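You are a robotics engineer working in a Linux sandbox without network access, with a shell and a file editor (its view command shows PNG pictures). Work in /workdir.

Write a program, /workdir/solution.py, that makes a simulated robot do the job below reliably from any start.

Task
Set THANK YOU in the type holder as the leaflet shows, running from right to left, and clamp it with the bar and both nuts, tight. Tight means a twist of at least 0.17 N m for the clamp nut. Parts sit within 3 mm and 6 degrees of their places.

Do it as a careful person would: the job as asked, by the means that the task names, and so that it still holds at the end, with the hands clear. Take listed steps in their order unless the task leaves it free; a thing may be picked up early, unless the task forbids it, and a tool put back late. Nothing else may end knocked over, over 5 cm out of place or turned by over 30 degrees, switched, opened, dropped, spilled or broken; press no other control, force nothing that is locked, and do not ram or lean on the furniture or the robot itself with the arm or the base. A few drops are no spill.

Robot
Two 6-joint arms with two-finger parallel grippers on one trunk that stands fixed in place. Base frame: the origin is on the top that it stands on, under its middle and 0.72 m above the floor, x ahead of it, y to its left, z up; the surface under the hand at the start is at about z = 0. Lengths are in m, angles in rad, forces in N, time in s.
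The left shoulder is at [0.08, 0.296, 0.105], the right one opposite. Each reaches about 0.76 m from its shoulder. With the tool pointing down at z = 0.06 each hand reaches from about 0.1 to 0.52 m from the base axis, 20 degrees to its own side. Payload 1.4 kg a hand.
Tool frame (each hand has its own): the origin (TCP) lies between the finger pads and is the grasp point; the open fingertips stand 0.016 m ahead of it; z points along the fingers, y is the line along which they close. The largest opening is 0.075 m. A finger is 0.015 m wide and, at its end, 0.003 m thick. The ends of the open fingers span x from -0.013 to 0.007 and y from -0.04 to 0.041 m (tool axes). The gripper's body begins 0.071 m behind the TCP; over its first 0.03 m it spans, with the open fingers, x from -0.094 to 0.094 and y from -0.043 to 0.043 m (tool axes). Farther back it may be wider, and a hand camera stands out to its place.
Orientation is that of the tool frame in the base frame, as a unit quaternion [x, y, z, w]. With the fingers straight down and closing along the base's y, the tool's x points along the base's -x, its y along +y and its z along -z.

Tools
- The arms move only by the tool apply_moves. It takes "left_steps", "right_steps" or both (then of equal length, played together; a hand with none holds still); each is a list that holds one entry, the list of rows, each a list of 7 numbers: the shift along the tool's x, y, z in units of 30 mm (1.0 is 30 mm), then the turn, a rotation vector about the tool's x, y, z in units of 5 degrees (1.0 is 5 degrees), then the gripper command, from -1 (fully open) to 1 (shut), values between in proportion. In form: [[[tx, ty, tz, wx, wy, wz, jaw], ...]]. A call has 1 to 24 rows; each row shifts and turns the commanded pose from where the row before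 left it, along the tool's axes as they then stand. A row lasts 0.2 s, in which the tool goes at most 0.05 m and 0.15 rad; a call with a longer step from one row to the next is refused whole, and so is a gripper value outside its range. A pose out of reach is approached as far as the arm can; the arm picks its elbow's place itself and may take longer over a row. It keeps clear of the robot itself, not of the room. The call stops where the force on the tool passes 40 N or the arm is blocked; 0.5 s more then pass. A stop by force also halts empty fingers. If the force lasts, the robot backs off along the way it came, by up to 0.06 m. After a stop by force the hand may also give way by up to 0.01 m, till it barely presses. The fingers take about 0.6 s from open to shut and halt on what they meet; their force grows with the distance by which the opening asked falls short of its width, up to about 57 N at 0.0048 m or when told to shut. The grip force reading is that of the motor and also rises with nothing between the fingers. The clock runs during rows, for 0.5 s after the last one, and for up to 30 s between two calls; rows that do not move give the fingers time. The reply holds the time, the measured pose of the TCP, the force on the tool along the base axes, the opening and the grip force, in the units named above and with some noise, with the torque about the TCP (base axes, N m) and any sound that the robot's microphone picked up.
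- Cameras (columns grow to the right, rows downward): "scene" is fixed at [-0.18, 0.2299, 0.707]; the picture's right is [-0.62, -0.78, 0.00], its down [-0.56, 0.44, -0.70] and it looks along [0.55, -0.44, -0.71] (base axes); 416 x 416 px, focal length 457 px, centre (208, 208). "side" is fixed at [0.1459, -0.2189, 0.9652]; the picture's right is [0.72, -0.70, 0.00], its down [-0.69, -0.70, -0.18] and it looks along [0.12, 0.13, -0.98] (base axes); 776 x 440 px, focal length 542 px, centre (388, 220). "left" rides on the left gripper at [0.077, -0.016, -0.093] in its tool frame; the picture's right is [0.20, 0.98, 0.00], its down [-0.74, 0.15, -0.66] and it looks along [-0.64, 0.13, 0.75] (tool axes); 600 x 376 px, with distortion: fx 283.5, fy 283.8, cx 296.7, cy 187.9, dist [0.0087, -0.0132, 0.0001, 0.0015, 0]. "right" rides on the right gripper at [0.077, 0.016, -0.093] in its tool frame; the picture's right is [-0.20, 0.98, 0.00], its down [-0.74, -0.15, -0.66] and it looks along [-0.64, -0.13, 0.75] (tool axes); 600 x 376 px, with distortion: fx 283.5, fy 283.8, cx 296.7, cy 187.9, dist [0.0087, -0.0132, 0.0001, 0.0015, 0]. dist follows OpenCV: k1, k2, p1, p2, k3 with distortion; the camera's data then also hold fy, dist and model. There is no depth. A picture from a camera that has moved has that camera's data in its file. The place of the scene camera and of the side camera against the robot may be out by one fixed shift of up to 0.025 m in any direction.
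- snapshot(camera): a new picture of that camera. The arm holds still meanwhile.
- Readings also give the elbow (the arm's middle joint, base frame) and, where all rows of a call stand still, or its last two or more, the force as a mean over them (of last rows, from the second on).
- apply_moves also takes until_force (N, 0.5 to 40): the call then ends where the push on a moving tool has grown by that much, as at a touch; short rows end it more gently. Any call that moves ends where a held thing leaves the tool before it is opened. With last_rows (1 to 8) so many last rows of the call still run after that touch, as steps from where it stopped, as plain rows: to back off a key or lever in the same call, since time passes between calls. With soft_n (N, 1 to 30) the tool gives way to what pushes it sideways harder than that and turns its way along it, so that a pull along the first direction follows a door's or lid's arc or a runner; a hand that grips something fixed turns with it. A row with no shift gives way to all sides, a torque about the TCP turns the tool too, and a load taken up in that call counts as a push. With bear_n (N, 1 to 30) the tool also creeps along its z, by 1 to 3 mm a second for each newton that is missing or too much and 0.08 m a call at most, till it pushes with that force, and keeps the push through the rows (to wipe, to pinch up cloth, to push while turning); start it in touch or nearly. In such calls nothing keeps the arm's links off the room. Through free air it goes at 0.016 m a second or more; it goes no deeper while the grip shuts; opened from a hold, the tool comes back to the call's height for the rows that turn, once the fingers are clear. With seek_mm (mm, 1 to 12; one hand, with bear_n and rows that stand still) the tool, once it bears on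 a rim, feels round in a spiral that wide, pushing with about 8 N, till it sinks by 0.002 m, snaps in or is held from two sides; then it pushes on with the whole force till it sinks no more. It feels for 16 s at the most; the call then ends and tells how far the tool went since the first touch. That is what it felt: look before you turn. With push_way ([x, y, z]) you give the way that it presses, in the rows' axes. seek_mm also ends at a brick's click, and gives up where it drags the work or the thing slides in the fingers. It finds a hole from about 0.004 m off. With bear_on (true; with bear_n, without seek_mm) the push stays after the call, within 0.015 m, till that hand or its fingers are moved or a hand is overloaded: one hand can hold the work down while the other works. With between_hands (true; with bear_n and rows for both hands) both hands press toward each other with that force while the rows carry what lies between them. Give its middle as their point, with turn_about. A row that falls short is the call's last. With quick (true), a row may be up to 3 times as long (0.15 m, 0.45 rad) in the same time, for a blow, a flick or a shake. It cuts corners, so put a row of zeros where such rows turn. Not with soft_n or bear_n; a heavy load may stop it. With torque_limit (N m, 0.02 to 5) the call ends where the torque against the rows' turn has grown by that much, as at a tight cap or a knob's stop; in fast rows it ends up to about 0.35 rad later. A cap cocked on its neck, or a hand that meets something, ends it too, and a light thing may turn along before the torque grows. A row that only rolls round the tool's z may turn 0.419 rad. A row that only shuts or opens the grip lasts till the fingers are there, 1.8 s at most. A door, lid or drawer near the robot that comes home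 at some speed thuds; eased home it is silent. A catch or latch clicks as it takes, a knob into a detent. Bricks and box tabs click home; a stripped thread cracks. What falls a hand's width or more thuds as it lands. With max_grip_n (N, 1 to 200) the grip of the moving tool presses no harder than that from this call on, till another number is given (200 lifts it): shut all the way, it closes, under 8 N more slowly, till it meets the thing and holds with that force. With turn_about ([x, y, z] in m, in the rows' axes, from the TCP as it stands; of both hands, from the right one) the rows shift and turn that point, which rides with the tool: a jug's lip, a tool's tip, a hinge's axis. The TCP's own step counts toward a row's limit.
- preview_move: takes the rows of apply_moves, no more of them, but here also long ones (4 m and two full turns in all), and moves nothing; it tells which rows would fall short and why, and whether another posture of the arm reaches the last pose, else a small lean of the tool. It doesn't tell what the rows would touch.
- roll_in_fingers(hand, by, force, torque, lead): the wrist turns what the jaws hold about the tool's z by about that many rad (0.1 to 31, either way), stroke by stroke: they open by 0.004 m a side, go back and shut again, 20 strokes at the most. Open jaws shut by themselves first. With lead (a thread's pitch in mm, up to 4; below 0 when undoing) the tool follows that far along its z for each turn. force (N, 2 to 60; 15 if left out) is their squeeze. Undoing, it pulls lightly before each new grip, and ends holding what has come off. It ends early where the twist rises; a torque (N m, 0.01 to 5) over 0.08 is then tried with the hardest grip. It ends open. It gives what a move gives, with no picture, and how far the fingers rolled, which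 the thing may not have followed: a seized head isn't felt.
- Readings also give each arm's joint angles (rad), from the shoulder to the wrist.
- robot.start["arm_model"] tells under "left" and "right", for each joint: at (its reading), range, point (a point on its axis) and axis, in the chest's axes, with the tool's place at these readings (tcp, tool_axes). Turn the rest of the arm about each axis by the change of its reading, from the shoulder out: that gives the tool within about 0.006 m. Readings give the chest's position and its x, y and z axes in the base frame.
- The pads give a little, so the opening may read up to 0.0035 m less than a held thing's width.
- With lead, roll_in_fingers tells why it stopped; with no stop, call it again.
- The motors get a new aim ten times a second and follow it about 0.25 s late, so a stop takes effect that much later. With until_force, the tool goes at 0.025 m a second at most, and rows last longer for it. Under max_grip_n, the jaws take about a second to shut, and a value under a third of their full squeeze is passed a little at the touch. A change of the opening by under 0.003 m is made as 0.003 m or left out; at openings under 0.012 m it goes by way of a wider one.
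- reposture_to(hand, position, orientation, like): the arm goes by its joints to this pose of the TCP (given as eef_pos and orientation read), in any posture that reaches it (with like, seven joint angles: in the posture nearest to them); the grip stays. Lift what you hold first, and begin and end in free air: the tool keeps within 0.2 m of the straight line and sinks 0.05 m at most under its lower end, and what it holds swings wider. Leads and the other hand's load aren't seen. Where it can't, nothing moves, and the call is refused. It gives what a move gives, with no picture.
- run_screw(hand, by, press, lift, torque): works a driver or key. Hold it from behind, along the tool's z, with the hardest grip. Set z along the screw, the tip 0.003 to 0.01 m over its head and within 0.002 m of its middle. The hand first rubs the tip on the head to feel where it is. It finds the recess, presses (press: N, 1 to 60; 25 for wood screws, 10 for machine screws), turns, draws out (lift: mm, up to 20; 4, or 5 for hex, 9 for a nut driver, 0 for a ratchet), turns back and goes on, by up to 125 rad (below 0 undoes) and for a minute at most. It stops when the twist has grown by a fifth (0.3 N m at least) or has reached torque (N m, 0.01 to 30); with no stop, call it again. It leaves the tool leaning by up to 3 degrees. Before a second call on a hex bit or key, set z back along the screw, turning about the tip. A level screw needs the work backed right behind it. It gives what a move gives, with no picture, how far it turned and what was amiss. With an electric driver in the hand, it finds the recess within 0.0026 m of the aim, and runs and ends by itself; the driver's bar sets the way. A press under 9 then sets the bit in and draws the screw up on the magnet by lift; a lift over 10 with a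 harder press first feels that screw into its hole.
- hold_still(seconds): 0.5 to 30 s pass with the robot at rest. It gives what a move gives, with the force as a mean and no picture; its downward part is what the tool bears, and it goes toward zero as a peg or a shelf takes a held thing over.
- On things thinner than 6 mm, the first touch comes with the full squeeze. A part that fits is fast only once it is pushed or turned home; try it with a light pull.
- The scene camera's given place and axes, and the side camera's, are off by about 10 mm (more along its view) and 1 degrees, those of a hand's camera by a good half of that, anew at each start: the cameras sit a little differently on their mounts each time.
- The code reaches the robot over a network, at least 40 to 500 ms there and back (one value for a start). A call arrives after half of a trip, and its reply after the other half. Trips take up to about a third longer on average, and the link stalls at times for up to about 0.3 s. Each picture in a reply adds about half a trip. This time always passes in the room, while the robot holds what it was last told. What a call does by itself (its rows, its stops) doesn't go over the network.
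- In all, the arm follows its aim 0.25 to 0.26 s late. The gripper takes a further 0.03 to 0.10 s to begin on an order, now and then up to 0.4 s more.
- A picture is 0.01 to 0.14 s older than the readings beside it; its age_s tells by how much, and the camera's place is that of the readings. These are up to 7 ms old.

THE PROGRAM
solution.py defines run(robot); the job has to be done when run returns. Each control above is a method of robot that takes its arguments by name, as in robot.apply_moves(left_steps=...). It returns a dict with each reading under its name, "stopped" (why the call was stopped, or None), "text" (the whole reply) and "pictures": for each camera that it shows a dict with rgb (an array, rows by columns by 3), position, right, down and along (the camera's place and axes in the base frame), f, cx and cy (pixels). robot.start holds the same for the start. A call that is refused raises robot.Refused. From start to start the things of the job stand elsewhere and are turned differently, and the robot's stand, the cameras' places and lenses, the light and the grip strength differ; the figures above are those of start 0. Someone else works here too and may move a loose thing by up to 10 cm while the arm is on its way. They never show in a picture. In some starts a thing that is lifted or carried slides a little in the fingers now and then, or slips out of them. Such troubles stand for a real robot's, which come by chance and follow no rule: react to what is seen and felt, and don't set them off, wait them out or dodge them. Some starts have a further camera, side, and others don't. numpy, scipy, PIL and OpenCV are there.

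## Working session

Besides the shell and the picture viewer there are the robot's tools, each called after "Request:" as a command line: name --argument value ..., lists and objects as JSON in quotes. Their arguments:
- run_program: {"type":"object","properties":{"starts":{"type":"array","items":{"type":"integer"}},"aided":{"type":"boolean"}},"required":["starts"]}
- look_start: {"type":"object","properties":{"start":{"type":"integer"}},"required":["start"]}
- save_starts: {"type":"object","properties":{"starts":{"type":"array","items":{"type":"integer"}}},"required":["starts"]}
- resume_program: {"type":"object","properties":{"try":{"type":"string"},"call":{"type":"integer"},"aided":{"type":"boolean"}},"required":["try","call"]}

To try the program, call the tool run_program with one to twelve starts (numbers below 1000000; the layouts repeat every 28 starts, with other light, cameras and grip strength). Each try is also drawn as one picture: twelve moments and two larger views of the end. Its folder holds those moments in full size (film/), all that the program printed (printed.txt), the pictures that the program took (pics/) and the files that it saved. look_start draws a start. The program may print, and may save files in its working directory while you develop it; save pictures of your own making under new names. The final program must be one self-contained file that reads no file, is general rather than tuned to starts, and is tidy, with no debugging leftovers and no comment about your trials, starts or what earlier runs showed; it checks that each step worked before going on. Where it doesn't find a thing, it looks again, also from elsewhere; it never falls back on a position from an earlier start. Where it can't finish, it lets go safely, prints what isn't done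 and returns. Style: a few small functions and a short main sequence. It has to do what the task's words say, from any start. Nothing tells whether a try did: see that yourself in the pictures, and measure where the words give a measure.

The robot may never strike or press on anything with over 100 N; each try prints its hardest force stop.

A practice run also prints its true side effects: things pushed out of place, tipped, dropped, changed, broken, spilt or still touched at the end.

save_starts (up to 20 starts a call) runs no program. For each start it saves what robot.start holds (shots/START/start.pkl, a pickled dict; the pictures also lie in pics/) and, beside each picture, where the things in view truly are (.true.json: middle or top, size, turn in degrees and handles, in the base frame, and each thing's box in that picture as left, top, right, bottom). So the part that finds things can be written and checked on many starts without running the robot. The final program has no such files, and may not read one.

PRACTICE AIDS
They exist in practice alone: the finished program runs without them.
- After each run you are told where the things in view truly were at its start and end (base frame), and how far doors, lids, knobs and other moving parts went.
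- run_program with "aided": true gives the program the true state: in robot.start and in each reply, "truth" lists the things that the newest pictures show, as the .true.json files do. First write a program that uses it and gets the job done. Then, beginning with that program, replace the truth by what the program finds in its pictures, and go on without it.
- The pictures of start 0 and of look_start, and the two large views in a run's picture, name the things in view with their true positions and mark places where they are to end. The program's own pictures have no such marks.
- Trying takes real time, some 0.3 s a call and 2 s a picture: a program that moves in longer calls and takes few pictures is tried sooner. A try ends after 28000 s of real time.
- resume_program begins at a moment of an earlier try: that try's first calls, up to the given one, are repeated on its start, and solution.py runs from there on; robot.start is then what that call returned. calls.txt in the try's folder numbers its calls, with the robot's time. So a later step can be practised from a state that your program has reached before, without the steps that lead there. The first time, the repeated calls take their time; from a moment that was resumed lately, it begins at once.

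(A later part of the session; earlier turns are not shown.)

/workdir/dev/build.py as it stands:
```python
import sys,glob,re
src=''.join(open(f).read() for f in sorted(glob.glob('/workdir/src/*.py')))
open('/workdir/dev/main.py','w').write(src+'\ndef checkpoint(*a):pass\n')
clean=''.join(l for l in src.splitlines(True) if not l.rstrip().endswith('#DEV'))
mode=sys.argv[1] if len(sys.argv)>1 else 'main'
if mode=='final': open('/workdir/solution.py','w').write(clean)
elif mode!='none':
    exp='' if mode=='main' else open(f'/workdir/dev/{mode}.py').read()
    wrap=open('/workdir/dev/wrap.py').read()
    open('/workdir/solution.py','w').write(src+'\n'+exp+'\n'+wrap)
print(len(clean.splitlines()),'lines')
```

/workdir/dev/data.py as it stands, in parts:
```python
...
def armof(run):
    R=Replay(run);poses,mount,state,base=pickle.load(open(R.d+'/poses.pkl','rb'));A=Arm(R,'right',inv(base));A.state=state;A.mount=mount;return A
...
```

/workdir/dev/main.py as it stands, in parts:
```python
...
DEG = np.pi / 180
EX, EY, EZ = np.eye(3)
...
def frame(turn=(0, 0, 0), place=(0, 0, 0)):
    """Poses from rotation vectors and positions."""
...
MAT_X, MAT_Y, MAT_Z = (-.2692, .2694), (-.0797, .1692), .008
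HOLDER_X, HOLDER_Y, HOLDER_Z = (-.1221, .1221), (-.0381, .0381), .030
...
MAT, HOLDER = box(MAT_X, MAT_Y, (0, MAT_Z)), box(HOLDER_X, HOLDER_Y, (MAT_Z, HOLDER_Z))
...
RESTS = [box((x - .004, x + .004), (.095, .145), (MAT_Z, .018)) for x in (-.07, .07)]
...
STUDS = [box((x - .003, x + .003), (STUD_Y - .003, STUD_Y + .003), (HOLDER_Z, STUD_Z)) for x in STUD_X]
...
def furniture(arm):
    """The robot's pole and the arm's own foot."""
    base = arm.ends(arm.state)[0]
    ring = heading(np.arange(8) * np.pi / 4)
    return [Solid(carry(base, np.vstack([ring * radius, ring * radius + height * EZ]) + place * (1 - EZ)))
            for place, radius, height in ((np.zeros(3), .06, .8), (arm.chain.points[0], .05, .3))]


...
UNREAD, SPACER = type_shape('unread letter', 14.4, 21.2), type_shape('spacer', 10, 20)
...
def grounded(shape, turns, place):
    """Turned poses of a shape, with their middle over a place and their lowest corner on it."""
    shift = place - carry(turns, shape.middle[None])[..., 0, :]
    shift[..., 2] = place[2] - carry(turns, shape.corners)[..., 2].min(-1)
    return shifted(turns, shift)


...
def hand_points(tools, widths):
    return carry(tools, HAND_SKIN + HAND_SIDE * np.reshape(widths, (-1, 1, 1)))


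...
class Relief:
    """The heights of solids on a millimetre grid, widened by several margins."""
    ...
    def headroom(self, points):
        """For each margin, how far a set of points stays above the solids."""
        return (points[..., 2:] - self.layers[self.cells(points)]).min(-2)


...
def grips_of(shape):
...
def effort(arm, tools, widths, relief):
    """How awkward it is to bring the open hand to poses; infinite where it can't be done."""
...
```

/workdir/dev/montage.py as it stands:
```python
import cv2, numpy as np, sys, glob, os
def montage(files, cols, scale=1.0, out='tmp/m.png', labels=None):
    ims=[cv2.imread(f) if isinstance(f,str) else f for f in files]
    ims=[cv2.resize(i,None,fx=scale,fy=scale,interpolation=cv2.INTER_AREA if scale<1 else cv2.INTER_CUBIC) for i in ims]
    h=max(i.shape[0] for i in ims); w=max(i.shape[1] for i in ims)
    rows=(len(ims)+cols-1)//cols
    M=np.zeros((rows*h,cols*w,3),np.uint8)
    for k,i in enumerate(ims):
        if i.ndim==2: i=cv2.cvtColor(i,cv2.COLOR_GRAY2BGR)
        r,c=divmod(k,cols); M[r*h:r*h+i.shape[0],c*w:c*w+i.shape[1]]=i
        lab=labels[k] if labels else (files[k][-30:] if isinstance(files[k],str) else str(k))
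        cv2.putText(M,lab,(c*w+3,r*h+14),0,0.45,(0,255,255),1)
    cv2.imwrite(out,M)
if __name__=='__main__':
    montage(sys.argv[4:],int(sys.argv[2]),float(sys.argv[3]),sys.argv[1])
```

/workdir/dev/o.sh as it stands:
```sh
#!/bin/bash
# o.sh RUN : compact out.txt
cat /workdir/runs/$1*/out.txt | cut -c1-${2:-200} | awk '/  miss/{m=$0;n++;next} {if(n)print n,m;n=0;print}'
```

View /workdir/start0/pics/000_side.png

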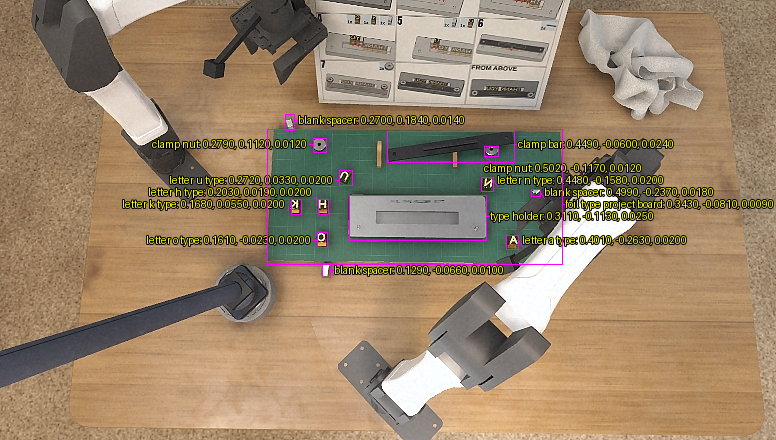

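```bash
cd /workdir; python3 dev/truth.py | cut -c1-420 | head -64; cat dev/replay.py dev/w2.py
```

```text
0 [0.311, -0.113] -45.0 B [ 0. 45.] -45.0 16 _(-162,-95,174,off) _(-239,181,14,T29,off) _(221,45,-146) bar(60,135,-172,T5) nut(-182,136,0) nut(138,132,93) a(170,-42,0) h(-170,17,0) k(-220,18,0) n(129,65,170) o(-170,-42,0) t(265,22,-143) u(-131,76,157) y(265,-59,129)
1 [0.311, -0.113] -45.0 B [ 0. 45.] -45.0 16 _(-190,-141,-86,off) _(-244,183,29,T21,off) _(268,86,3) bar(0,120,0) nut(-182,136,0) nut(138,107,44) a(153,-42,163) h(-170,17,0) k(-220,18,0) n(182,79,45) o(-170,-42,0) t(246,27,-66) u(-136,62,98) y(221,-42,0)
2 [0.29, -0.25] -90.0 B [ 0. 45.] -90.0 16 _(-155,-175,122,off) _(-220,78,0) _(282,99,-12,T90,off) bar(0,120,0) nut(-150,137,-153) nut(204,144,88) a(155,-61,9) h(-160,14,86) k(-220,18,0) n(170,78,0) o(-155,-39,93) t(279,62,-3,off) u(-109,82,54) y(295,-36,82,T90,off)
3 [0.311, -0.113] -45.0 B [ 0. 45.] -45.0 16 _(-144,-99,74,T90,off) _(-220,77,0) _(227,129,121) bar(0,120,0) nut(-153,183,91,off) nut(110,156,-156) a(153,-27,43) h(-163,-1,152) k(-220,18,0) n(144,81,109) o(-170,-42,0) t(284,78,101,T25,off) u(-120,79,-5) y(294,-76,-103,T90,off)
4 [0.311, -0.113] -45.0 B [ 0. 45.] -45.0 16 _(-152,-200,157,off) _(-220,77,0) _(289,108,135,T90,off) bar(12,199,178,T138,off) nut(-182,136,0) nut(213,98,16) a(170,-42,0) h(-170,17,0) k(-220,18,0) n(136,82,-87) o(-168,-66,-2) t(250,22,8) u(-170,78,0) y(221,-42,0)
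5 [0.311, -0.113] -45.0 B [ 0. 45.] -45.0 16 _(-132,-144,-163,off) _(-295,200,159,off) _(242,23,57) bar(13,136,23,T23) nut(-163,186,-63,off) nut(144,166,137) a(161,-59,1) h(-170,17,0) k(-220,18,0) n(170,119,172) o(-148,-30,99) t(284,61,-180,T90,off) u(-149,87,42) y(196,-50,-138)
6 [0.311, -0.184] -45.0 B [ 0. 45.] -45.0 16 _(-192,-88,74,off) _(-221,78,0) _(250,82,107) bar(0,120,0) nut(-182,137,0) nut(163,168,-116) a(170,-42,0) h(-151,8,136) k(-220,18,0) n(146,72,160) o(-170,-42,0) t(263,-27,-33) u(-107,65,24) y(238,-66,12)
7 [0.311, -0.113] -45.0 B [ 0. 45.] -45.0 16 _(-143,-154,-35,off) _(-220,77,0) _(158,15,60) bar(0,120,0) nut(-184,185,9,off) nut(117,154,-54) a(170,-42,0) h(-170,17,0) k(-220,18,0) n(126,72,20) o(-170,-42,0) t(267,17,-141) u(-146,81,89) y(254,-42,137)
8 [0.311, -0.113] -45.0 B [ 0. 45.] -45.0 16 _(-137,-160,-83,off) _(-248,202,52,off) _(268,-32,-128) bar(9,172,-7,T17,off) nut(-182,136,0) nut(202,115,122) a(179,-67,15) h(-170,17,0) k(-220,18,0) n(183,71,-149) o(-154,-31,27) t(240,36,82) u(-141,85,109) y(221,-42,0)
9 [0.311, -0.113] -45.0 B [ 0. 45.] -45.0 16 _(-194,-135,140,off) _(-258,187,-176,T90,off) _(264,-16,-3) bar(0,120,0) nut(-158,137,-107) nut(106,153,-49) a(170,-42,0) h(-170,17,0) k(-220,18,0) n(183,54,-125) o(-170,-42,0) t(249,23,29) u(-148,57,78) y(266,-59,79)
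10 [0.311, -0.113] -45.0 B [ 0. 45.] -45.0 16 _(-132,-92,-16,T25,off) _(-293,186,133,off) _(254,114,-117) bar(0,120,0) nut(-182,136,0) nut(191,174,37,T35,off) a(170,-42,0) h(-170,17,0) k(-220,18,0) n(185,37,-161) o(-171,-57,0) t(220,18,0) u(-153,83,-43) y(221,-42,0)
12 [0.311, -0.113] -45.0 B [ 0. 45.] -45.0 16 _(-127,-97,29,T90,off) _(-220,77,0) _(288,127,-33,T90,off) bar(-9,128,147) nut(-160,132,33) nut(146,175,120,T32,off) a(157,-54,-24) h(-158,-1,-134) k(-220,18,0) n(178,106,-30) o(-170,-42,0) t(220,18,0) u(-146,68,117) y(221,-42,0)
13 [0.311, -0.184] -45.0 B [ 0. 45.] -45.0 16 _(-215,-89,-79,off) _(-221,78,0) _(276,44,176,off) bar(-13,105,-17,T3) nut(-151,173,-28,T41,off) nut(168,175,-96,T32,off) a(177,-18,105) h(-170,18,0) k(-220,18,0) n(167,65,-6) o(-146,-53,163) t(221,37,-59) u(-165,71,-113) y(226,-66,60)
14 [0.346, -0.148] -45.0 B [ 1. 45.] -45.0 16 _(-190,-101,-155,T90,off) _(-219,78,0) _(256,86,-22) bar(1,120,0) nut(-181,137,0) nut(216,112,-16) a(161,-57,160) h(-161,19,-114) k(-219,17,0) n(126,69,73) o(-170,-42,0) t(265,47,-74) u(-127,66,80) y(198,-57,36)
15 [0.276, -0.219] -45.0 B [-0. 45.] -45.0 16 _(-105,-124,114,off) _(-272,201,-112,off) _(247,157,99) bar(-7,110,-11) nut(-182,136,0) nut(167,126,-78) a(165,-67,-8) h(-170,17,0) k(-220,18,0) n(196,59,-123) o(-170,-42,0) t(286,31,-95,T90,off) u(-154,91,-120) y(235,-56,85)
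16 [0.311, -0.113] -45.0 B [ 0. 45.] -45.0 16 _(-107,-200,-67,off) _(-226,197,-140,off) _(260,79,167) bar(0,120,0) nut(-182,136,0) nut(134,131,159) a(170,-42,0) h(-170,17,0) k(-220,18,0) n(194,63,54) o(-170,-42,0) t(282,28,69,T32,off) u(-170,78,0) y(244,-66,18)
17 [0.295, -0.095] -45.0 B [ 0. 45.] -45.0 16 _(-220,-43,0) _(-220,77,0) _(250,97,-67) bar(-21,194,-2,off) nut(-182,137,0) nut(182,138,0) a(159,-26,97) h(-170,17,0) k(-220,18,0) n(203,59,20) o(-149,-59,-110) t(301,93,142,off) u(-114,87,92) y(220,-42,0)
18 [0.311, -0.113] -45.0 B [ 0. 45.] -45.0 16 _(-109,-190,167,off) _(-220,77,0) _(239,143,-36) bar(0,120,0) nut(-208,184,-1,off) nut(113,187,117,off) a(221,-21,0) h(-170,17,0) k(-220,18,0) n(203,66,0) o(-144,-26,6) t(244,29,36) u(-144,103,-45) y(262,-47,-135)
19 [0.311, -0.113] -45.0 B [ 0. 45.] -45.0 16 _(-161,-160,169,off) _(-220,77,0) _(251,165,105) bar(45,158,17,T13,off) nut(-160,132,19) nut(149,142,-110) a(170,-42,0) h(-150,1,-63) k(-220,18,0) n(99,75,-49) o(-143,-69,-67) t(227,59,-81) u(-151,90,-45) y(221,-42,0)
20 [0.311, -0.113] -45.0 B [ 0. 45.] -45.0 16 _(-151,-91,-7,T27,off) _(-220,77,0) _(225,136,-180) bar(29,166,-15,T19,off) nut(-182,136,0) nut(154,141,64) a(170,-42,0) h(-170,17,0) k(-220,18,0) n(111,70,113) o(-170,-42,0) t(251,30,-49) u(-170,78,0) y(221,-42,0)
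21 [0.311, -0.113] -45.0 B [ 0. 45.] -45.0 16 _(-117,-97,-116,T90,off) _(-220,77,0) _(280,178,103,off) bar(0,120,0) nut(-184,187,135,off) nut(198,177,78,T29,off) a(170,-42,0) h(-170,17,0) k(-220,18,0) n(170,77,0) o(-170,-42,0) t(247,59,-61) u(-170,78,0) y(221,-42,0)
22 [0.311, -0.113] -45.0 B [ 0. 45.] -45.0 16 _(-218,-88,-17,T35,off) _(-220,77,0) _(259,21,-108) bar(-16,147,-12,T3) nut(-182,136,0) nut(213,185,179,off) a(170,-42,0) h(-144,-2,172) k(-220,18,0) n(182,33,-86) o(-170,-42,0) t(220,18,0) u(-170,78,0) y(241,-63,-144)
23 [0.311, -0.113] -45.0 B [ 0. 45.] -45.0 16 _(-141,-91,-154,T37,off) _(-220,77,0) _(250,23,-1) bar(0,120,0) nut(-198,190,177,off) nut(169,189,-58,off) a(155,-18,-103) h(-170,17,0) k(-220,18,0) n(185,54,-142) o(-170,-42,0) t(220,18,0) u(-120,81,91) y(224,-56,-115)
24 [0.311, -0.113] -45.0 B [ 0. 45.] -45.0 16 _(-124,-120,-172,off) _(-220,77,0) _(263,134,-166) bar(0,120,0) nut(-182,188,-77,off) nut(107,143,98) a(153,-38,25) h(-170,17,0) k(-220,18,0) n(200,59,51) o(-170,-42,0) t(220,18,0) u(-134,66,-105) y(267,-37,169)
25 [0.311, -0.101] -46.0 B [-0. 45.] -46.0 16 _(-130,-218,114,off) _(-221,75,0) _(286,142,23,off) bar(0,120,0) nut(-183,135,0) nut(177,129,52) a(170,-42,0) h(-166,5,82) k(-220,15,0) n(181,58,-138) o(-142,-65,-108) t(284,-36,66,off) u(-110,81,96) y(220,-41,0)
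26 [0.311, -0.113] -45.0 B [ 0. 45.] -45.0 16 _(-180,-135,39,off) _(-238,194,68,off) _(231,152,52) bar(16,177,0,T29,off) nut(-160,130,-118) nut(117,116,0) a(185,-23,90) h(-151,2,-92) k(-220,18,0) n(133,71,-117) o(-170,-42,0) t(281,-8,79,T31,off) u(-152,88,-75) y(240,-54,-177)
27 [0.276, -0.219] -45.0 B [-0. 45.] -45.0 16 _(-179,-95,-102,T90,off) _(-220,77,0) _(263,116,155) bar(46,163,-4) nut(-166,173,9,T41,off) nut(117,185,-140,off) a(170,-42,0) h(-170,17,0) k(-220,18,0) n(148,49,-95) o(-170,-42,0) t(234,33,132) u(-145,88,33) y(220,-43,0)
28 [0.311, -0.113] -45.0 B [ 0. 45.] -45.0 16 _(-162,-95,174,off) _(-239,181,14,T29,off) _(221,45,-146) bar(60,135,-172,T5) nut(-182,136,0) nut(138,132,93) a(170,-42,0) h(-170,17,0) k(-220,18,0) n(129,65,170) o(-170,-42,0) t(265,22,-143) u(-131,76,157) y(265,-59,129)
29 [0.311, -0.113] -45.0 B [ 0. 45.] -45.0 16 _(-190,-141,-86,off) _(-244,183,29,T21,off) _(268,86,3) bar(0,120,0) nut(-182,136,0) nut(138,107,44) a(153,-42,163) h(-170,17,0) k(-220,18,0) n(182,79,45) o(-170,-42,0) t(246,27,-66) u(-136,62,98) y(221,-42,0)
39 [0.311, -0.113] -45.0 B [ 0. 45.] -45.0 16 _(-110,-74,-64) _(-220,77,0) _(223,110,-117) bar(18,161,-10,T22,off) nut(-182,136,0) nut(126,187,-14,off) a(170,-42,0) h(-170,17,0) k(-220,18,0) n(196,69,-90) o(-170,-42,0) t(220,18,0) u(-146,71,51) y(221,-42,0)
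import pickle,cv2,numpy as np,sys,glob,os
sys.path.insert(0,'/workdir/dev')
def load(run):
    d=run if os.path.isdir(run) else sorted(glob.glob(f'/workdir/runs/{run}*'),key=len)[0]
    L=[]
    with open(d+'/log.pkl','rb') as f:
        while True:
            try:L.append(pickle.load(f))
            except EOFError:break
    return d,L
class Refused(Exception):pass
class End(BaseException):pass
class Replay:
    Refused=Refused
    def __init__(s,run):
        s.d,s.L=load(run);s.start=s.L[0][2];s.n=0
    def number(s,n):
        if not hasattr(s,'_no') or callable(s._no):
            ks=sorted({int(os.path.basename(f).split('_')[0]) for f in glob.glob(s.d+'/pics/*.png')})
            s._no=dict(zip([i for i,e in enumerate(s.L) if isinstance(e[2],dict) and e[2].get('pictures')],ks))
        return s._no[n]
    def reply(s,n):
        name,kw,r=s.L[n]
        if isinstance(r,dict) and r.get('pictures') and n:
            k=s.number(n)
            r=dict(r);r['pictures']={c:dict(p,rgb=cv2.imread(f'{s.d}/pics/{k:03d}_{c}.png')[...,::-1].copy()) for c,p in r['pictures'].items()}
        return r
    def __getattr__(s,name):
        def call(**kw):
            s.n+=1
            if s.n>=len(s.L):raise End()
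            if s.L[s.n][0]!=name: print('DIVERGED at',s.n,name,s.L[s.n][0]);raise End()
            r=s.reply(s.n)
            if isinstance(r,str):raise Refused(r)
            return r
        return call
def draw(view,models,scale=1,im=None,col=(0,0,255),solids=()):
    if im is None: im=cv2.resize(view.rgb[...,::-1].copy(),None,fx=scale,fy=scale,interpolation=cv2.INTER_CUBIC)
    for P in models:
        if P.ndim==3:P=P[:,0]
        P=P[view.sees(P,solids)]
        for u in (view.project(P)+.5)*scale-.5: cv2.circle(im,tuple((u*16).astype(int)),10,col,-1,cv2.LINE_AA,4)
    return im
np.set_printoptions(suppress=True,linewidth=200,precision=2)
from data import *
A=armof('012_start5')
print(len(FINGER_SKIN),len(BODY_SKIN))
t=time.time();R=Relief([MAT,HOLDER,*RESTS,*STUDS]+furniture(A));print('relief',time.time()-t)
for sh in (SPACER,LETTERS['T'],LETTERS['O'],NUT,BAR):
    t=time.time();T,W,C=grips_of(sh);ok=fit_for_work(sh,T,.001);print(sh.name,len(T),ok.sum(),round(time.time()-t,2))
    if sh is SPACER or sh is LETTERS['T']:
        for g,c in sorted(zip(T[ok],C[ok]),key=lambda e:e[1]+2*np.linalg.norm(e[0][:2,2]))[:6]:print('  ',g[:3,0],g[:3,3]*1000,round(c,2))
sh=SPACER;t=time.time()
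S=[Stop(A,sh,frame(y*DEG*EZ)@r,np.array([0,.07,MAT_Z]),R) for r in sh.rests[:2] for y in range(0,360,30)];print(time.time()-t)
T,W,C=grips_of(sh);fin=np.where(fit_for_work(sh,T,.001),effort(A,frame(place=[.06,-.0026,.021])@T,W,Relief(furniture(A))),np.inf)
o=weigh_stops(S,fin,C);print(np.array([s.rest for s in S]),np.isfinite(fin).sum(),np.isfinite(o).mean())
```

```bash
cd /workdir; ls runs/024_start7 | head -20; cat dev/exp1.py | head -70; dev/o.sh 024_start7 170 | head -50; dev/o.sh 026 200 | head -30; ls runs | tail -30 | tr '\n' ' '
```

```text
calls.txt
film
film.png
log.pkl
out.txt
pics
printed.txt
solution.py
def down(yaw,lean=0):
    return frame(yaw*EZ)@np.diag([-1.,1,-1,1])@frame(lean*EY)
def run(robot):
    P=robot.start['pictures'];W=find_mat([P[k] for k in('scene','side') if k in P])
    L=Arm(robot,'left',W);A=Arm(robot,'right',W)
    q,room=L.chain.inverse(shifted(down(80*DEG),[.10,.5,.14]))
    L.swing(q)
    views=[]
    for x,y,yaw in [(.17,-.07,90),(.10,-.02,30),(-.05,-.02,20),(-.12,-.07,90),(-.1,.06,170),(.0,.05,150),(.12,.02,120)]:
        G=shifted(down(yaw*DEG),[x,y,.12]);q,room=A.solve(G)
        if room<.03: continue
        A.swing(q);views.append(A.snapshot())
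    sup=A.calibrate(views);print(np.round(sup,2));print(A.state.reshape(5,6)*1000)
    if min(sup)<.4:return
    def show(t):
        v=A.snapshot();s=A.locate(v);print(t,v.tool[:3,3]*1000,'lead',(A.aim-A.joints)/DEG,A.reading('ft_force'),round(s,2),A.reply['stopped']);return v
    for G in (shifted(down(np.pi),[-0.03,0,.08]),shifted(down(0),[0.0,0,.08])):
        q,room=A.solve(G);A.swing(q);show('before')
        F=A.chain.forward(q)
        A.call('reposture_to',hand='right',position=F[:3,3].tolist(),orientation=Rotation.from_matrix(F[:3,:3]).as_quat().tolist());A.aim=q
        show('reposture')
        print('stairs')
        for s in np.r_[0,.5,1,1.2,1.4,1.5,1.6,1.7,1.8,1.9,2,2,1,0.5,0,-.2,-.4,-.5,-.6,-.7,-.8,-1,-2,0,.2,.4,.6,.8,1,2]:
            A.play([q+s*DEG]);v=A.snapshot();sup=A.locate(v)
            print(f'{s:5.1f}',(A.joints-q)/DEG,(A.aim-A.joints)/DEG,round(sup,2))
    # touch the holder
    A.opening=0
    q,room=A.solve(shifted(down(0),[0.09,0.02,.06]));A.swing(q);show('above')
    q2,_=A.solve(shifted(down(0),[0.09,0.02,.03]))
    A.swing(q2,until_force=5,pace=.1)
    print(A.reply['text'][A.reply['text'].index('chest axes'):][:600]);show('touch')
    for k in range(2):
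        A.play([A.aim]);show('still')
    A.play([A.chain.inverse(A.chain.forward(A.aim)@frame(place=[0,0,-.04]),A.aim)[0]]);show('lifted 40')
    F=A.chain.forward(A.joints);A.aim=A.joints
    A.call('reposture_to',hand='right',position=F[:3,3].tolist(),orientation=Rotation.from_matrix(F[:3,:3]).as_quat().tolist());show('reposture')
    # push the holder sideways from inside the slot
    for p in ([.06,-.003,.07],[.06,-.003,.042],[.06,.005,.042],[.06,.015,.042],[.06,.025,.042],[.06,.035,.042],[.06,.045,.042],[.06,-.003,.042],[.06,-.003,.09]):
        q,_=A.solve(shifted(down(0),p));A.swing(q);show(p)
[2] hold nut [-0.05  0.13  0.01  0.34  0.05 -0.03] 13 13 0.65 0.0224
1 [3]   miss [ 0.04  0.55  0.26 -0.18  0.19 -0.03]
[5] [165. 150. 135. 120. 105.  90.  75.  60.  45.  30.  15. 360. 345. 330. 315.]
1 [9]   miss [-0.03  0.   -0.09 -0.25 -0.1  -0.08]
[12] 0 nut [104.13 -22.1   39.77] 0.68 (0.023, array(13.6)) torque 0.09 lag 0.979066641164595 miss [-1.86  0.41  0.15] [ 5.4 -0.7  0.6] []
1 [17]   miss [-0.23 -0.59  0.12  0.1   0.15  0.11]
[20] 1 nut [104.05 -21.95  38.94] 0.7 (0.0232, array(11.9)) torque 0.13 lag 1.1821673969436657 miss [-1.    0.4  -0.63] [6.4 0.5 1.1] []
1 [25]   miss [ 0.56 -0.13  0.02  0.08 -0.03 -0.14]
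[28] 2 nut [104.14 -22.06  38.67] 0.72 (0.023, array(12.7)) torque 0.06 lag 0.7493416907595387 miss [-2.35  1.11  0.39] [ 5.  -0.7  0.5] []
2 [34]   miss [ 0.26  0.12 -0.35  0.19  0.11  0.21]
[37] 3 nut [104.05 -22.04  37.89] 0.67 (0.0232, array(12.1)) torque 0.09 lag 1.0552384427657273 miss [-1.1   0.43 -0.21] [5.7 1.7 1.4] []
1 [42]   miss [-0.14  0.09 -0.08 -0.1   0.04  0.19]
[45] 4 nut [104.1  -21.98  37.23] 0.62 (0.023, array(13.9)) torque 0.11 lag 1.0577669599889759 miss [-1.84  0.9   0.51] [ 6.4 -1.1  0.9] []
1 [50]   miss [-0.13  0.24  0.02 -0.31  0.14  0.23]
[53] 5 nut [104.04 -22.04  36.85] 0.68 (0.023, array(13.7)) torque 0.14 lag 0.7153895249228844 miss [-0.03 -0.24 -0.25] [6.2 2.4 2. ] []
3 [60]   miss [-0.39 -0.61 -0.37 -0.29  0.03 -0.28]
[63] 6 nut [104.3  -21.92  36.45] 0.65 (0.0232, array(12.3)) torque 0.1 lag 0.7795368484226172 miss [-0.08 -0.36 -0.44] [5.8 1.3 1.1] []
1 [68]   miss [ 0.53  0.17 -0.39  0.07 -0.18  0.  ]
[71] 7 nut [104.16 -21.99  35.66] 0.67 (0.023, array(13.9)) torque 0.12 lag 0.6490364497989184 miss [-1.24  0.66 -0.2 ] [ 4.9 -0.7  1.4] []
1 [76]   miss [-0.87  0.27 -0.55  0.12  0.09  0.01]
[79] 8 nut [104.03 -21.98  35.09] 0.61 (0.023, array(13.5)) torque 0.1 lag 0.9359571273957801 miss [ 0.03 -0.3   0.43] [5.2 0.8 1.2] []
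1 [84]   miss [ 0.16  0.61  0.34 -0.03 -0.14  0.11]
[87] 9 nut [104.13 -22.1   34.85] 0.66 (0.0232, array(11.9)) torque 0.06 lag 0.4428956574575038 miss [-1.53  0.52  0.27] [ 5.2 -1.6  0. ] []
2 [93]   miss [-0.13  0.18  0.13  0.26 -0.14  0.08]
[96] 10 nut [104.03 -22.11  33.82] 0.66 (0.023, array(9.5)) torque 0.15 lag 0.8188299187047852 miss [-2.79  2.14  1.22] [5.7 0.  1.7] []
1 [101]   miss [-0.27  0.76  0.69  0.2  -0.08  0.11]
[104] 11 nut [104.04 -22.02  33.71] 0.64 (0.023, array(14.4)) torque 0.14 lag 0.8983692558348201 miss [-3.06  2.36  0.44] [ 5.6 -0.4  0.4] []
1 [109]   miss [ 0.2   0.58  0.32  0.12 -0.19  0.04]
[112] 12 nut [104.06 -22.17  34.11] 0.68 (0.023, array(10.3)) torque 0.2 lag 1.3389473793219737 miss [-0.8   0.69  0.12] [5.4 0.9 0.5] []
5 [121]   miss [ 0.11 -0.36 -1.07  0.02 -0.14  0.18]
[125] 13 nut [104.19 -22.02  33.87] 0.64 (0.023, array(13.9)) torque 0.16 lag 0.7743723516802926 miss [-2.82  2.48  1.93] [ 6.1 -0.3  1.1] []
4 [133]   miss [ 0.01  0.2  -0.34  0.06  0.14  0.06]
[136] 14 nut [104.09 -22.09  33.9 ] 0.67 (0.023, array(13.8)) torque 0.16 lag 0.9650338073626811 miss [-1.73  0.64  0.83] [6.2 1.9 1.9] []
5 [145]   miss [-0.02 -0.18  0.59  0.14 -0.12  0.21]
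[148] 15 nut [104.05 -22.07  33.81] 0.66 (0.023, array(10.9)) torque 0.15 lag 0.9089691952642786 miss [-2.46  1.54  1.15] [ 6.  -0.3  0.9] []
3 [155]   miss [ 0.18  0.89  0.58  0.34 -0.23 -0.16]
[158] 16 nut [104.03 -22.05  33.81] 0.65 (0.023, array(13.6)) torque 0.16 lag 0.7319498285767344 miss [-3.27  2.13  1.07] [ 6.  -0.3  0.9] []
5 [167]   miss [ 0.1   0.2  -1.   -0.21 -0.04 -0.02]
Traceback (most recent call last):
  File "solution.py", line 1398, in run
    try: _run(lg)
         ~~~~^^^^
  File "solution.py", line 1358, in run
    fw=ring(yaws,z-.0005,z-.001);arm.swing(*fw[1:],free=False)
                                 ~~~~~~~~~^^^^^^^^^^^^^^^^^^^^
  File "solution.py", line 530, in swing
    self.play(aims, **options)
    ~~~~~~~~~^^^^^^^^^^^^^^^^^
  File "solution.py", line 501, in play
    raise Trouble(cut)
[0] 0.0329
[1] [{'name': 'clamp nut', 'centre': [0.37, -0.202, 0.038], 'size': [0.024, 0.024, 0.008], 'yaw': -69.0, 'tilt': 0, 'foot_top_z': [0.034, 0.042]}]
5 [9]   miss [ 0.62 -0.07  0.85 -0.13  0.32  0.03]
[11] gripped 0.0227 58.6 [-0.23 -0.03  0.07] [-7.2 -2.5 -1.3]
[13] tight [-0.06  0.01  0.24] 1.088619810748564 1.8498045768874207 [-4.7 -0.2 -0.1] [-0.23  0.16  0.   -0.    0.   -0.85] [-69.0] []
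[15] tight [0.06 0.1  0.24] 2.5783100780887045 2.128043059824737 [-1.4 -0.6  0.9] [ 0.56 -0.16  0.02 -0.    0.   -2.69] [-71.0] []
[17] tight [-0.12 -0.04  0.26] 4.297183463481174 2.177741198568967 [-4.8 -0.6 -0.1] [ 0.36  0.11  0.03 -0.01  0.   -4.58] [-72.0] []
[19] tight [-0.05 -0.1   0.3 ] 6.073352628386726 2.1709789725642374 [-4.2 -1.4  0.3] [ 0.43  0.29  0.05 -0.01  0.   -6.58] [-72.0] []
[21] tight [ 0.   -0.09  0.29] 7.677634454753032 2.337132776759136 [-6.5 -1.  -0.7] [ 0.35  0.57  0.06 -0.02  0.   -8.36] [-73.0] []
[23] tight [-0.02 -0.03  0.31] 9.281916281119337 2.5045082310827116 [-1.6 -0.6  0. ] [  0.88   0.58   0.07  -0.02  -0.   -10.25] [-74.0] []
[25] tight [ 0.06 -0.01  0.37] 10.771606548459477 2.7878905212588974 [-1.2 -0.2  0.8] [  0.62   1.01   0.08  -0.03  -0.   -11.85] [-76.0] []
[27] tight [-0.01 -0.1   0.39] 12.60507149287811 2.729107003598104 [-0.1 -0.7  0.8] [  1.01   1.1    0.05  -0.06   0.01 -13.97] [-77.0] []
[29] tight [ 0.11 -0.07  0.43] 14.209353319244416 2.901310038003258 [-0.5 -0.1  1.5] [  1.33   1.35   0.06  -0.06   0.01 -15.81] [-78.0] []
[31] tight [ 0.   -0.09  0.47] 15.584452027558394 3.3046950669747215 [-1.1 -0.3 -0.1] [  1.38   1.45   0.11  -0.12   0.03 -17.36] [-80.0] []
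[33] tight [ 0.05 -0.09  0.5 ] 17.188733853924695 3.4810883275454403 [0.  0.6 1.3] [  1.75   1.75   0.13  -0.12   0.03 -19.19] [-81.0] []
[35] tight [-0.01 -0.1   0.5 ] 19.022198798343332 3.4306900626075896 [1.  0.4 1.4] [  1.5    1.95   0.22  -0.24   0.06 -21.2 ] [-82.0] []
[37] tight [ 0.07 -0.07  0.52] 20.51188906568347 3.7266525873095957 [1.6 0.6 2.9] [  1.58   1.52  -0.13  -0.4    0.12 -22.91] [-83.0] []
[39] tight [ 0.1  -0.14  0.54] 22.001579333023614 4.02539354058456 [ 3.5 -0.3  2.6] [  1.79   1.97  -0.12  -0.41   0.12 -24.58] [-84.0] []
[41] tight [ 0.07 -0.04  0.54] 24.006931615981493 3.811455065820082 [3.7 0.  1.9] [  2.17   2.06  -0.03  -0.53   0.15 -26.87] [-85.0] []
[43] tight [0.12 0.01 0.48] 25.89769233991321 3.7152925620250525 [6.4 1.5 4.3] [  2.01   1.7   -0.47  -0.7    0.19 -28.99] [-85.0] []
[45] tight [ 0.14 -0.04  0.46] 27.67386150481876 3.737095493634686 [ 5.7 -0.2  5. ] [  1.97   2.    -0.38  -0.82   0.21 -30.94] [-85.0] []
[47] tight [ 0.17 -0.11  0.45] 29.679213787776643 3.5332922469117953 [ 2.9 -0.5  3.2] [  2.22   1.12  -0.29  -0.88   0.22 -33.29] [-85.0] []
[49] tight [ 0.17 -0.09  0.4 ] 31.684566070734526 3.3332704122632753 [6.4 0.1 5.3] [  2.34   1.86   0.12  -0.84   0.19 -35.46] [-85.0] []
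[51] tight [ 0.13 -0.06  0.34] 33.91910147174473 2.908042815898408 [7.1 0.3 5. ] [  2.27   1.88   0.12  -0.8    0.17 -37.93] [-86.0] []
[53] tight [ 0.16 -0.07  0.31] 35.92445375470262 2.716174841124092 [ 4.7 -0.6  3.6] [  2.05   1.92  -0.09  -0.93   0.18 -40.11] [-86.0] []
[55] tight [0.03 0.05 0.35] 37.47143980155584 2.9870488383393994 [6.7 1.4 4.1] [  2.08   1.24  -0.17  -0.82   0.15 -41.88] [-86.0] []
[57] tight [ 0.08 -0.11  0.46] 38.67465117133057 3.6062754728211273 [ 3.6 -0.2  2.8] [  2.68   1.63  -0.17  -0.83   0.15 -43.26] [-86.0] []
[59] tight [ 0.15 -0.1   0.55] 39.99245410013146 4.115691723462951 [5.8 0.4 4.1] [  2.72   1.82  -0.28  -0.9    0.15 -44.69] [-86.0] []
[64] [{'name': 'clamp nut', 'centre': [0.37, -0.202, 0.038], 'size': [0.024, 0.024, 0.008], 'yaw': -86.0, 'tilt': 0, 'foot_top_z': [0.034, 0.042]}]
015_start7 016_start7 017_start7 018_start7 019_start7 020_start7 021_start7 022_start7 023_start7 024_start7 025_start7 026_start7 027_start1 027_start10 027_start14 027_start16 027_start17 027_start3 027_start6 027_start8 027_start9 028_start17 028_start18 028_start19 028_start20 028_start21 028_start22 028_start25 028_start39 028_start8 
```

```bash
cd /workdir; awk '/^def run/{n++} n==2' runs/024_start7/solution.py | head -45; grep -n "def run" runs/023_start7/solution.py; awk '/^def run/{n++} n==2' runs/023_start7/solution.py | head -40; dev/o.sh 024_start7 200 | tail -3; tail -5 runs/026_start7/printed.txt | cut -c1-600
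```

```text
def run(robot):
    bench=restore(robot,'/workdir/runs/022_start7/state_nutheld.pkl');arm=bench.arm
    nut=[p for p in bench.parts if p.shape is NUT][1]
    grip,goal=_pk.load(open('/workdir/runs/022_start7/grip.pkl','rb'))
    arm.follow(shifted(goal,.007*EZ)@grip);grip=hold_of(arm,nut,grip)
    peck(arm,goal@grip,MM*np.array([.7,.7,2.5,25,25,100]),.005)
    z=.0403;wide=2*NUT_RADIUS+.009
    arm.grip(wide)
    yaws=np.arange(360,0,-15)*DEG
    q,room=arm.solve(shifted(down(yaws),[.104,STUD_Y,.056]));yaws=yaws[room>.15][np.argsort(q[room>.15,5])];print(yaws/DEG)
    def ring(ys,z0,z1):
        T=down(ys);T[:,:3,3]=[.104,STUD_Y,0];T[:,2,3]=np.linspace(z0,z1,len(ys))+.018;return arm.solve(T)[0]
    seated=0
    for k in range(18):
        back=ring(yaws[::-1],z+.001,z+.001);arm.swing(*back[back[:,5]<arm.joints[5]-.05] if k or 1 else back)
        v=look(arm);p=refine(NUT,frame(place=[[.104,STUD_Y,h] for h in np.arange(.034,.041,.001)]),[v],[],[.0003,.0003,.002,.01,.01,.1])[0];z=p.pose[2,3]
        arm.reach(arm.tool_at(ring(yaws[:1],z,z)[0]),CLOSELY)
        arm.grip(0,10);w=arm.width,arm.reading('grip_force')
        fw=ring(yaws,z-.0005,z-.001);arm.swing(*fw[1:],free=False)
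        tq=arm.reading('wrist_torque')[2]
        print(k,'nut',p.pose[:3,3]*1000,round(p.support,2),w,'torque',tq,'lag',(arm.aim-arm.joints)[5]/DEG,'miss',gap(arm.tool,arm.tool_at(fw[-1]))[:3]*1000,arm.reading('ft_force'),[k for k in arm.reply if 'sound' in k or 'heard' in k])
        arm.grip(wide)
        seated+=abs(tq)>.16
        if seated>1:break
    back=ring(yaws[::-1],z+.001,z+.001)[:5];arm.swing(*back[1:]);arm.reach(arm.tool_at(ring(yaws[-5:-4],z,z)[0]),CLOSELY);arm.grip(0)
    for k in range(12):
        arm.play([arm.aim+1.*DEG*np.eye(6)[5]]);tq=arm.reading('wrist_torque')[2]
        print('tight',tq,arm.joints[5]/DEG,(arm.aim-arm.joints)[5]/DEG)
        if abs(tq)>.4:break
    let_go(arm);look(arm)

import pickle as _pk, sys as _sys, time as _time, traceback as _tb
class _Logged:
    def __init__(s,robot):
        s._r=robot;s.start=robot.start;s.Refused=robot.Refused;s._f=open('log.pkl','wb');s.n=0;s._put('start',{},robot.start)
    def _put(s,name,kw,r):
        if isinstance(r,dict) and r.get('pictures') and name!='start':
            r=dict(r);r['pictures']={c:{k:v for k,v in p.items() if k!='rgb'} for c,p in r['pictures'].items()}
        _pk.dump((name,kw,r),s._f);s._f.flush()
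    def __getattr__(s,name):
        def call(**kw):
            s.n+=1
            try: r=getattr(s._r,name)(**kw)
            except s.Refused as e:
                s._put(name,kw,str(e));raise
1330:def run(robot):
1341:def run(robot):
1371:def run(robot):
def run(robot):
    bench=restore(robot,'/workdir/runs/022_start7/state_nutheld.pkl');arm=bench.arm
    nut=[p for p in bench.parts if p.shape is NUT][1]
    grip,goal=_pk.load(open('/workdir/runs/022_start7/grip.pkl','rb'))
    at=lambda:gap(arm.tool@inv(grip),goal)*np.repeat([1000,57.3],3)
    arm.follow(shifted(goal,.007*EZ)@grip);grip=hold_of(arm,nut,grip)
    peck(arm,goal@grip,MM*np.array([.7,.7,2.5,15,15,100]),.005);print('PECK',at(),arm.joints/DEG)
    for by in (3,10,31,31):
        arm.call('roll_in_fingers',hand='right',by=by,lead=1,torque=.25)
        print('ROLL',by,at(),arm.joints/DEG,extra(arm.reply),arm.width,arm.reading('ft_force'),arm.reading('wrist_torque'))
        v=look(arm);print('  seen',at())
        p=refine(NUT,frame(place=[[.104,STUD_Y,z] for z in np.arange(.034,.041,.001)]),[v],[],[.001,.001,.002,.03,.03,.1])[0];print('  nut',show(p.pose),p.support)

import pickle as _pk, sys as _sys, time as _time, traceback as _tb
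class _Logged:
    def __init__(s,robot):
        s._r=robot;s.start=robot.start;s.Refused=robot.Refused;s._f=open('log.pkl','wb');s.n=0;s._put('start',{},robot.start)
    def _put(s,name,kw,r):
        if isinstance(r,dict) and r.get('pictures') and name!='start':
            r=dict(r);r['pictures']={c:{k:v for k,v in p.items() if k!='rgb'} for c,p in r['pictures'].items()}
        _pk.dump((name,kw,r),s._f);s._f.flush()
    def __getattr__(s,name):
        def call(**kw):
            s.n+=1
            try: r=getattr(s._r,name)(**kw)
            except s.Refused as e:
                s._put(name,kw,str(e));raise
            s._put(name,kw,r);return r
        return call
_run=run
  File "solution.py", line 501, in play
    raise Trouble(cut)
<run_path>.Trouble: stopped in row 7 (right hand): the held thing left the tool; the commanded pose is now the measured one
real 148 cpu 1 | [64] [{'name': 'clamp nut', 'centre': [0.37, -0.202, 0.038], 'size': [0.024, 0.024, 0.008], 'yaw': -86.0, 'tilt': 0, 'foot_top_z': [0.034, 0.042]}]
```

```bash
cd /workdir; cp -r src tmp/src_bak1; cd dev; OMP_NUM_THREADS=1 python3 build.py none; cat > x1.py <<'E'
from data import *
A=armof('012_start5')
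R=Relief([MAT,HOLDER,*RESTS,*STUDS]+furniture(A))
sh=SPACER;T,W,C=grips_of(sh);print(len(T),(W>.017).sum())
for place in ([0,.07,MAT_Z],[.19,0,MAT_Z],[0,.024,HOLDER_Z],[.2,-.13,0]):
  for name,r in (('up',sh.rests[0]),('up13',frame(13*DEG*EY)),('side',sh.rests[1])):
    out=[];t=time.time()
    for y in range(0,360,45):
        p=grounded(sh,frame(y*DEG*EZ)@r,np.array(place,float));tools=p@T
        ok=(W>.017)&(tools[:,2,2]<-.5)
        h=R.headroom(hand_points(tools,W+.01))[:,0]>.0012
        e=np.isfinite(effort(A,tools,W,R))
        ang=np.degrees(np.arctan2(T[:,0,2],-T[:,2,2]))
        f=lambda m:(int(ang[m].min()),int(ang[m].max())) if m.any() else None
        out.append((f(ok&h),f(ok&e)))
    print(place,name,round(time.time()-t,1),*[f'{a}{b}'.replace(' ','') for a,b in out])
E
OMP_NUM_THREADS=1 python3 x1.py
```

```text
1379 lines
1108 298
[0, 0.07, 0.008] up 0.9 (-40,40)(-32,40) (-40,40)(0,40) (-40,40)(0,40) (-40,40)(-8,40) (-40,40)(-40,32) (-40,40)(-40,0) (-40,40)(-40,0) (-32,40)(-32,8)
[0, 0.07, 0.008] up13 0.8 (-32,40)(-15,40) (-32,40)(8,40) (-40,40)(15,40) (-32,40)(8,40) (-32,40)(-32,40) (-24,56)(-24,15) (-32,56)(-32,15) (-24,56)(-24,15)
[0, 0.07, 0.008] side 0.4 (64,104)(64,104) (64,104)(87,104) (64,104)(87,104) (64,104)(87,104) (64,104)(64,104) (72,104)(72,72) (64,104)(64,72) (64,104)(64,72)
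[0.19, 0, 0.008] up 0.8 (-40,40)(0,40) (-40,40)(0,40) (-40,40)(0,40) (-40,40)(-32,40) (-40,40)(-40,0) (-40,40)(-40,0) (-40,40)(-40,0) (-40,40)(-40,24)
[0.19, 0, 0.008] up13 0.8 (-40,40)(8,40) (-40,48)(15,40) (-32,56)(15,40) (-32,56)(-15,56) (-24,56)(-24,15) (-32,56)(-32,8) (-40,56)(-40,15) (-40,48)(-40,40)
[0.19, 0, 0.008] side 0.4 (64,104)(87,104) (64,104)(87,104) (64,104)(87,104) (64,104)(64,104) (64,104)(64,72) (64,104)(64,72) (64,104)(64,72) (64,104)(64,104)
[0, 0.024, 0.03] up 0.8 (-40,40)(-32,40) (-48,40)(-8,40) (-48,56)(0,40) (-48,40)(-8,40) (-40,40)(-40,32) (-40,48)(-40,8) (-56,48)(-40,0) (-40,48)(-40,8)
[0, 0.024, 0.03] up13 0.8 (-40,56)(-15,56) (-40,48)(8,40) (-40,64)(8,40) (-40,48)(8,48) (-40,48)(-40,40) (-40,56)(-40,15) (-40,64)(-40,15) (-40,64)(-40,24)
[0, 0.024, 0.03] side 0.4 (64,104)(64,104) (64,104)(87,104) (64,104)(87,104) (64,104)(80,104) (64,104)(64,104) (64,104)(64,72) (64,104)(64,72) (64,104)(64,87)
[0.2, -0.13, 0] up 0.6 (-40,40)(-15,40) (-40,40)(-8,40) (-40,40)(-24,40) (-32,40)(-32,40) (-40,40)(-40,15) (-40,40)(-40,8) (-40,40)(-40,24) (-40,32)(-40,32)
[0.2, -0.13, 0] up13 0.7 (-32,56)(0,40) (-32,56)(0,40) (-32,56)(-8,56) (-24,56)(-24,56) (-32,56)(-32,31) (-32,48)(-32,24) (-32,48)(-32,31) (-32,48)(-24,48)
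[0.2, -0.13, 0] side 0.4 (64,104)(80,104) (64,104)(80,104) (64,104)(80,104) (64,104)(64,104) (64,104)(64,72) (64,104)(64,72) (64,104)(64,87) (64,104)(64,104)
```

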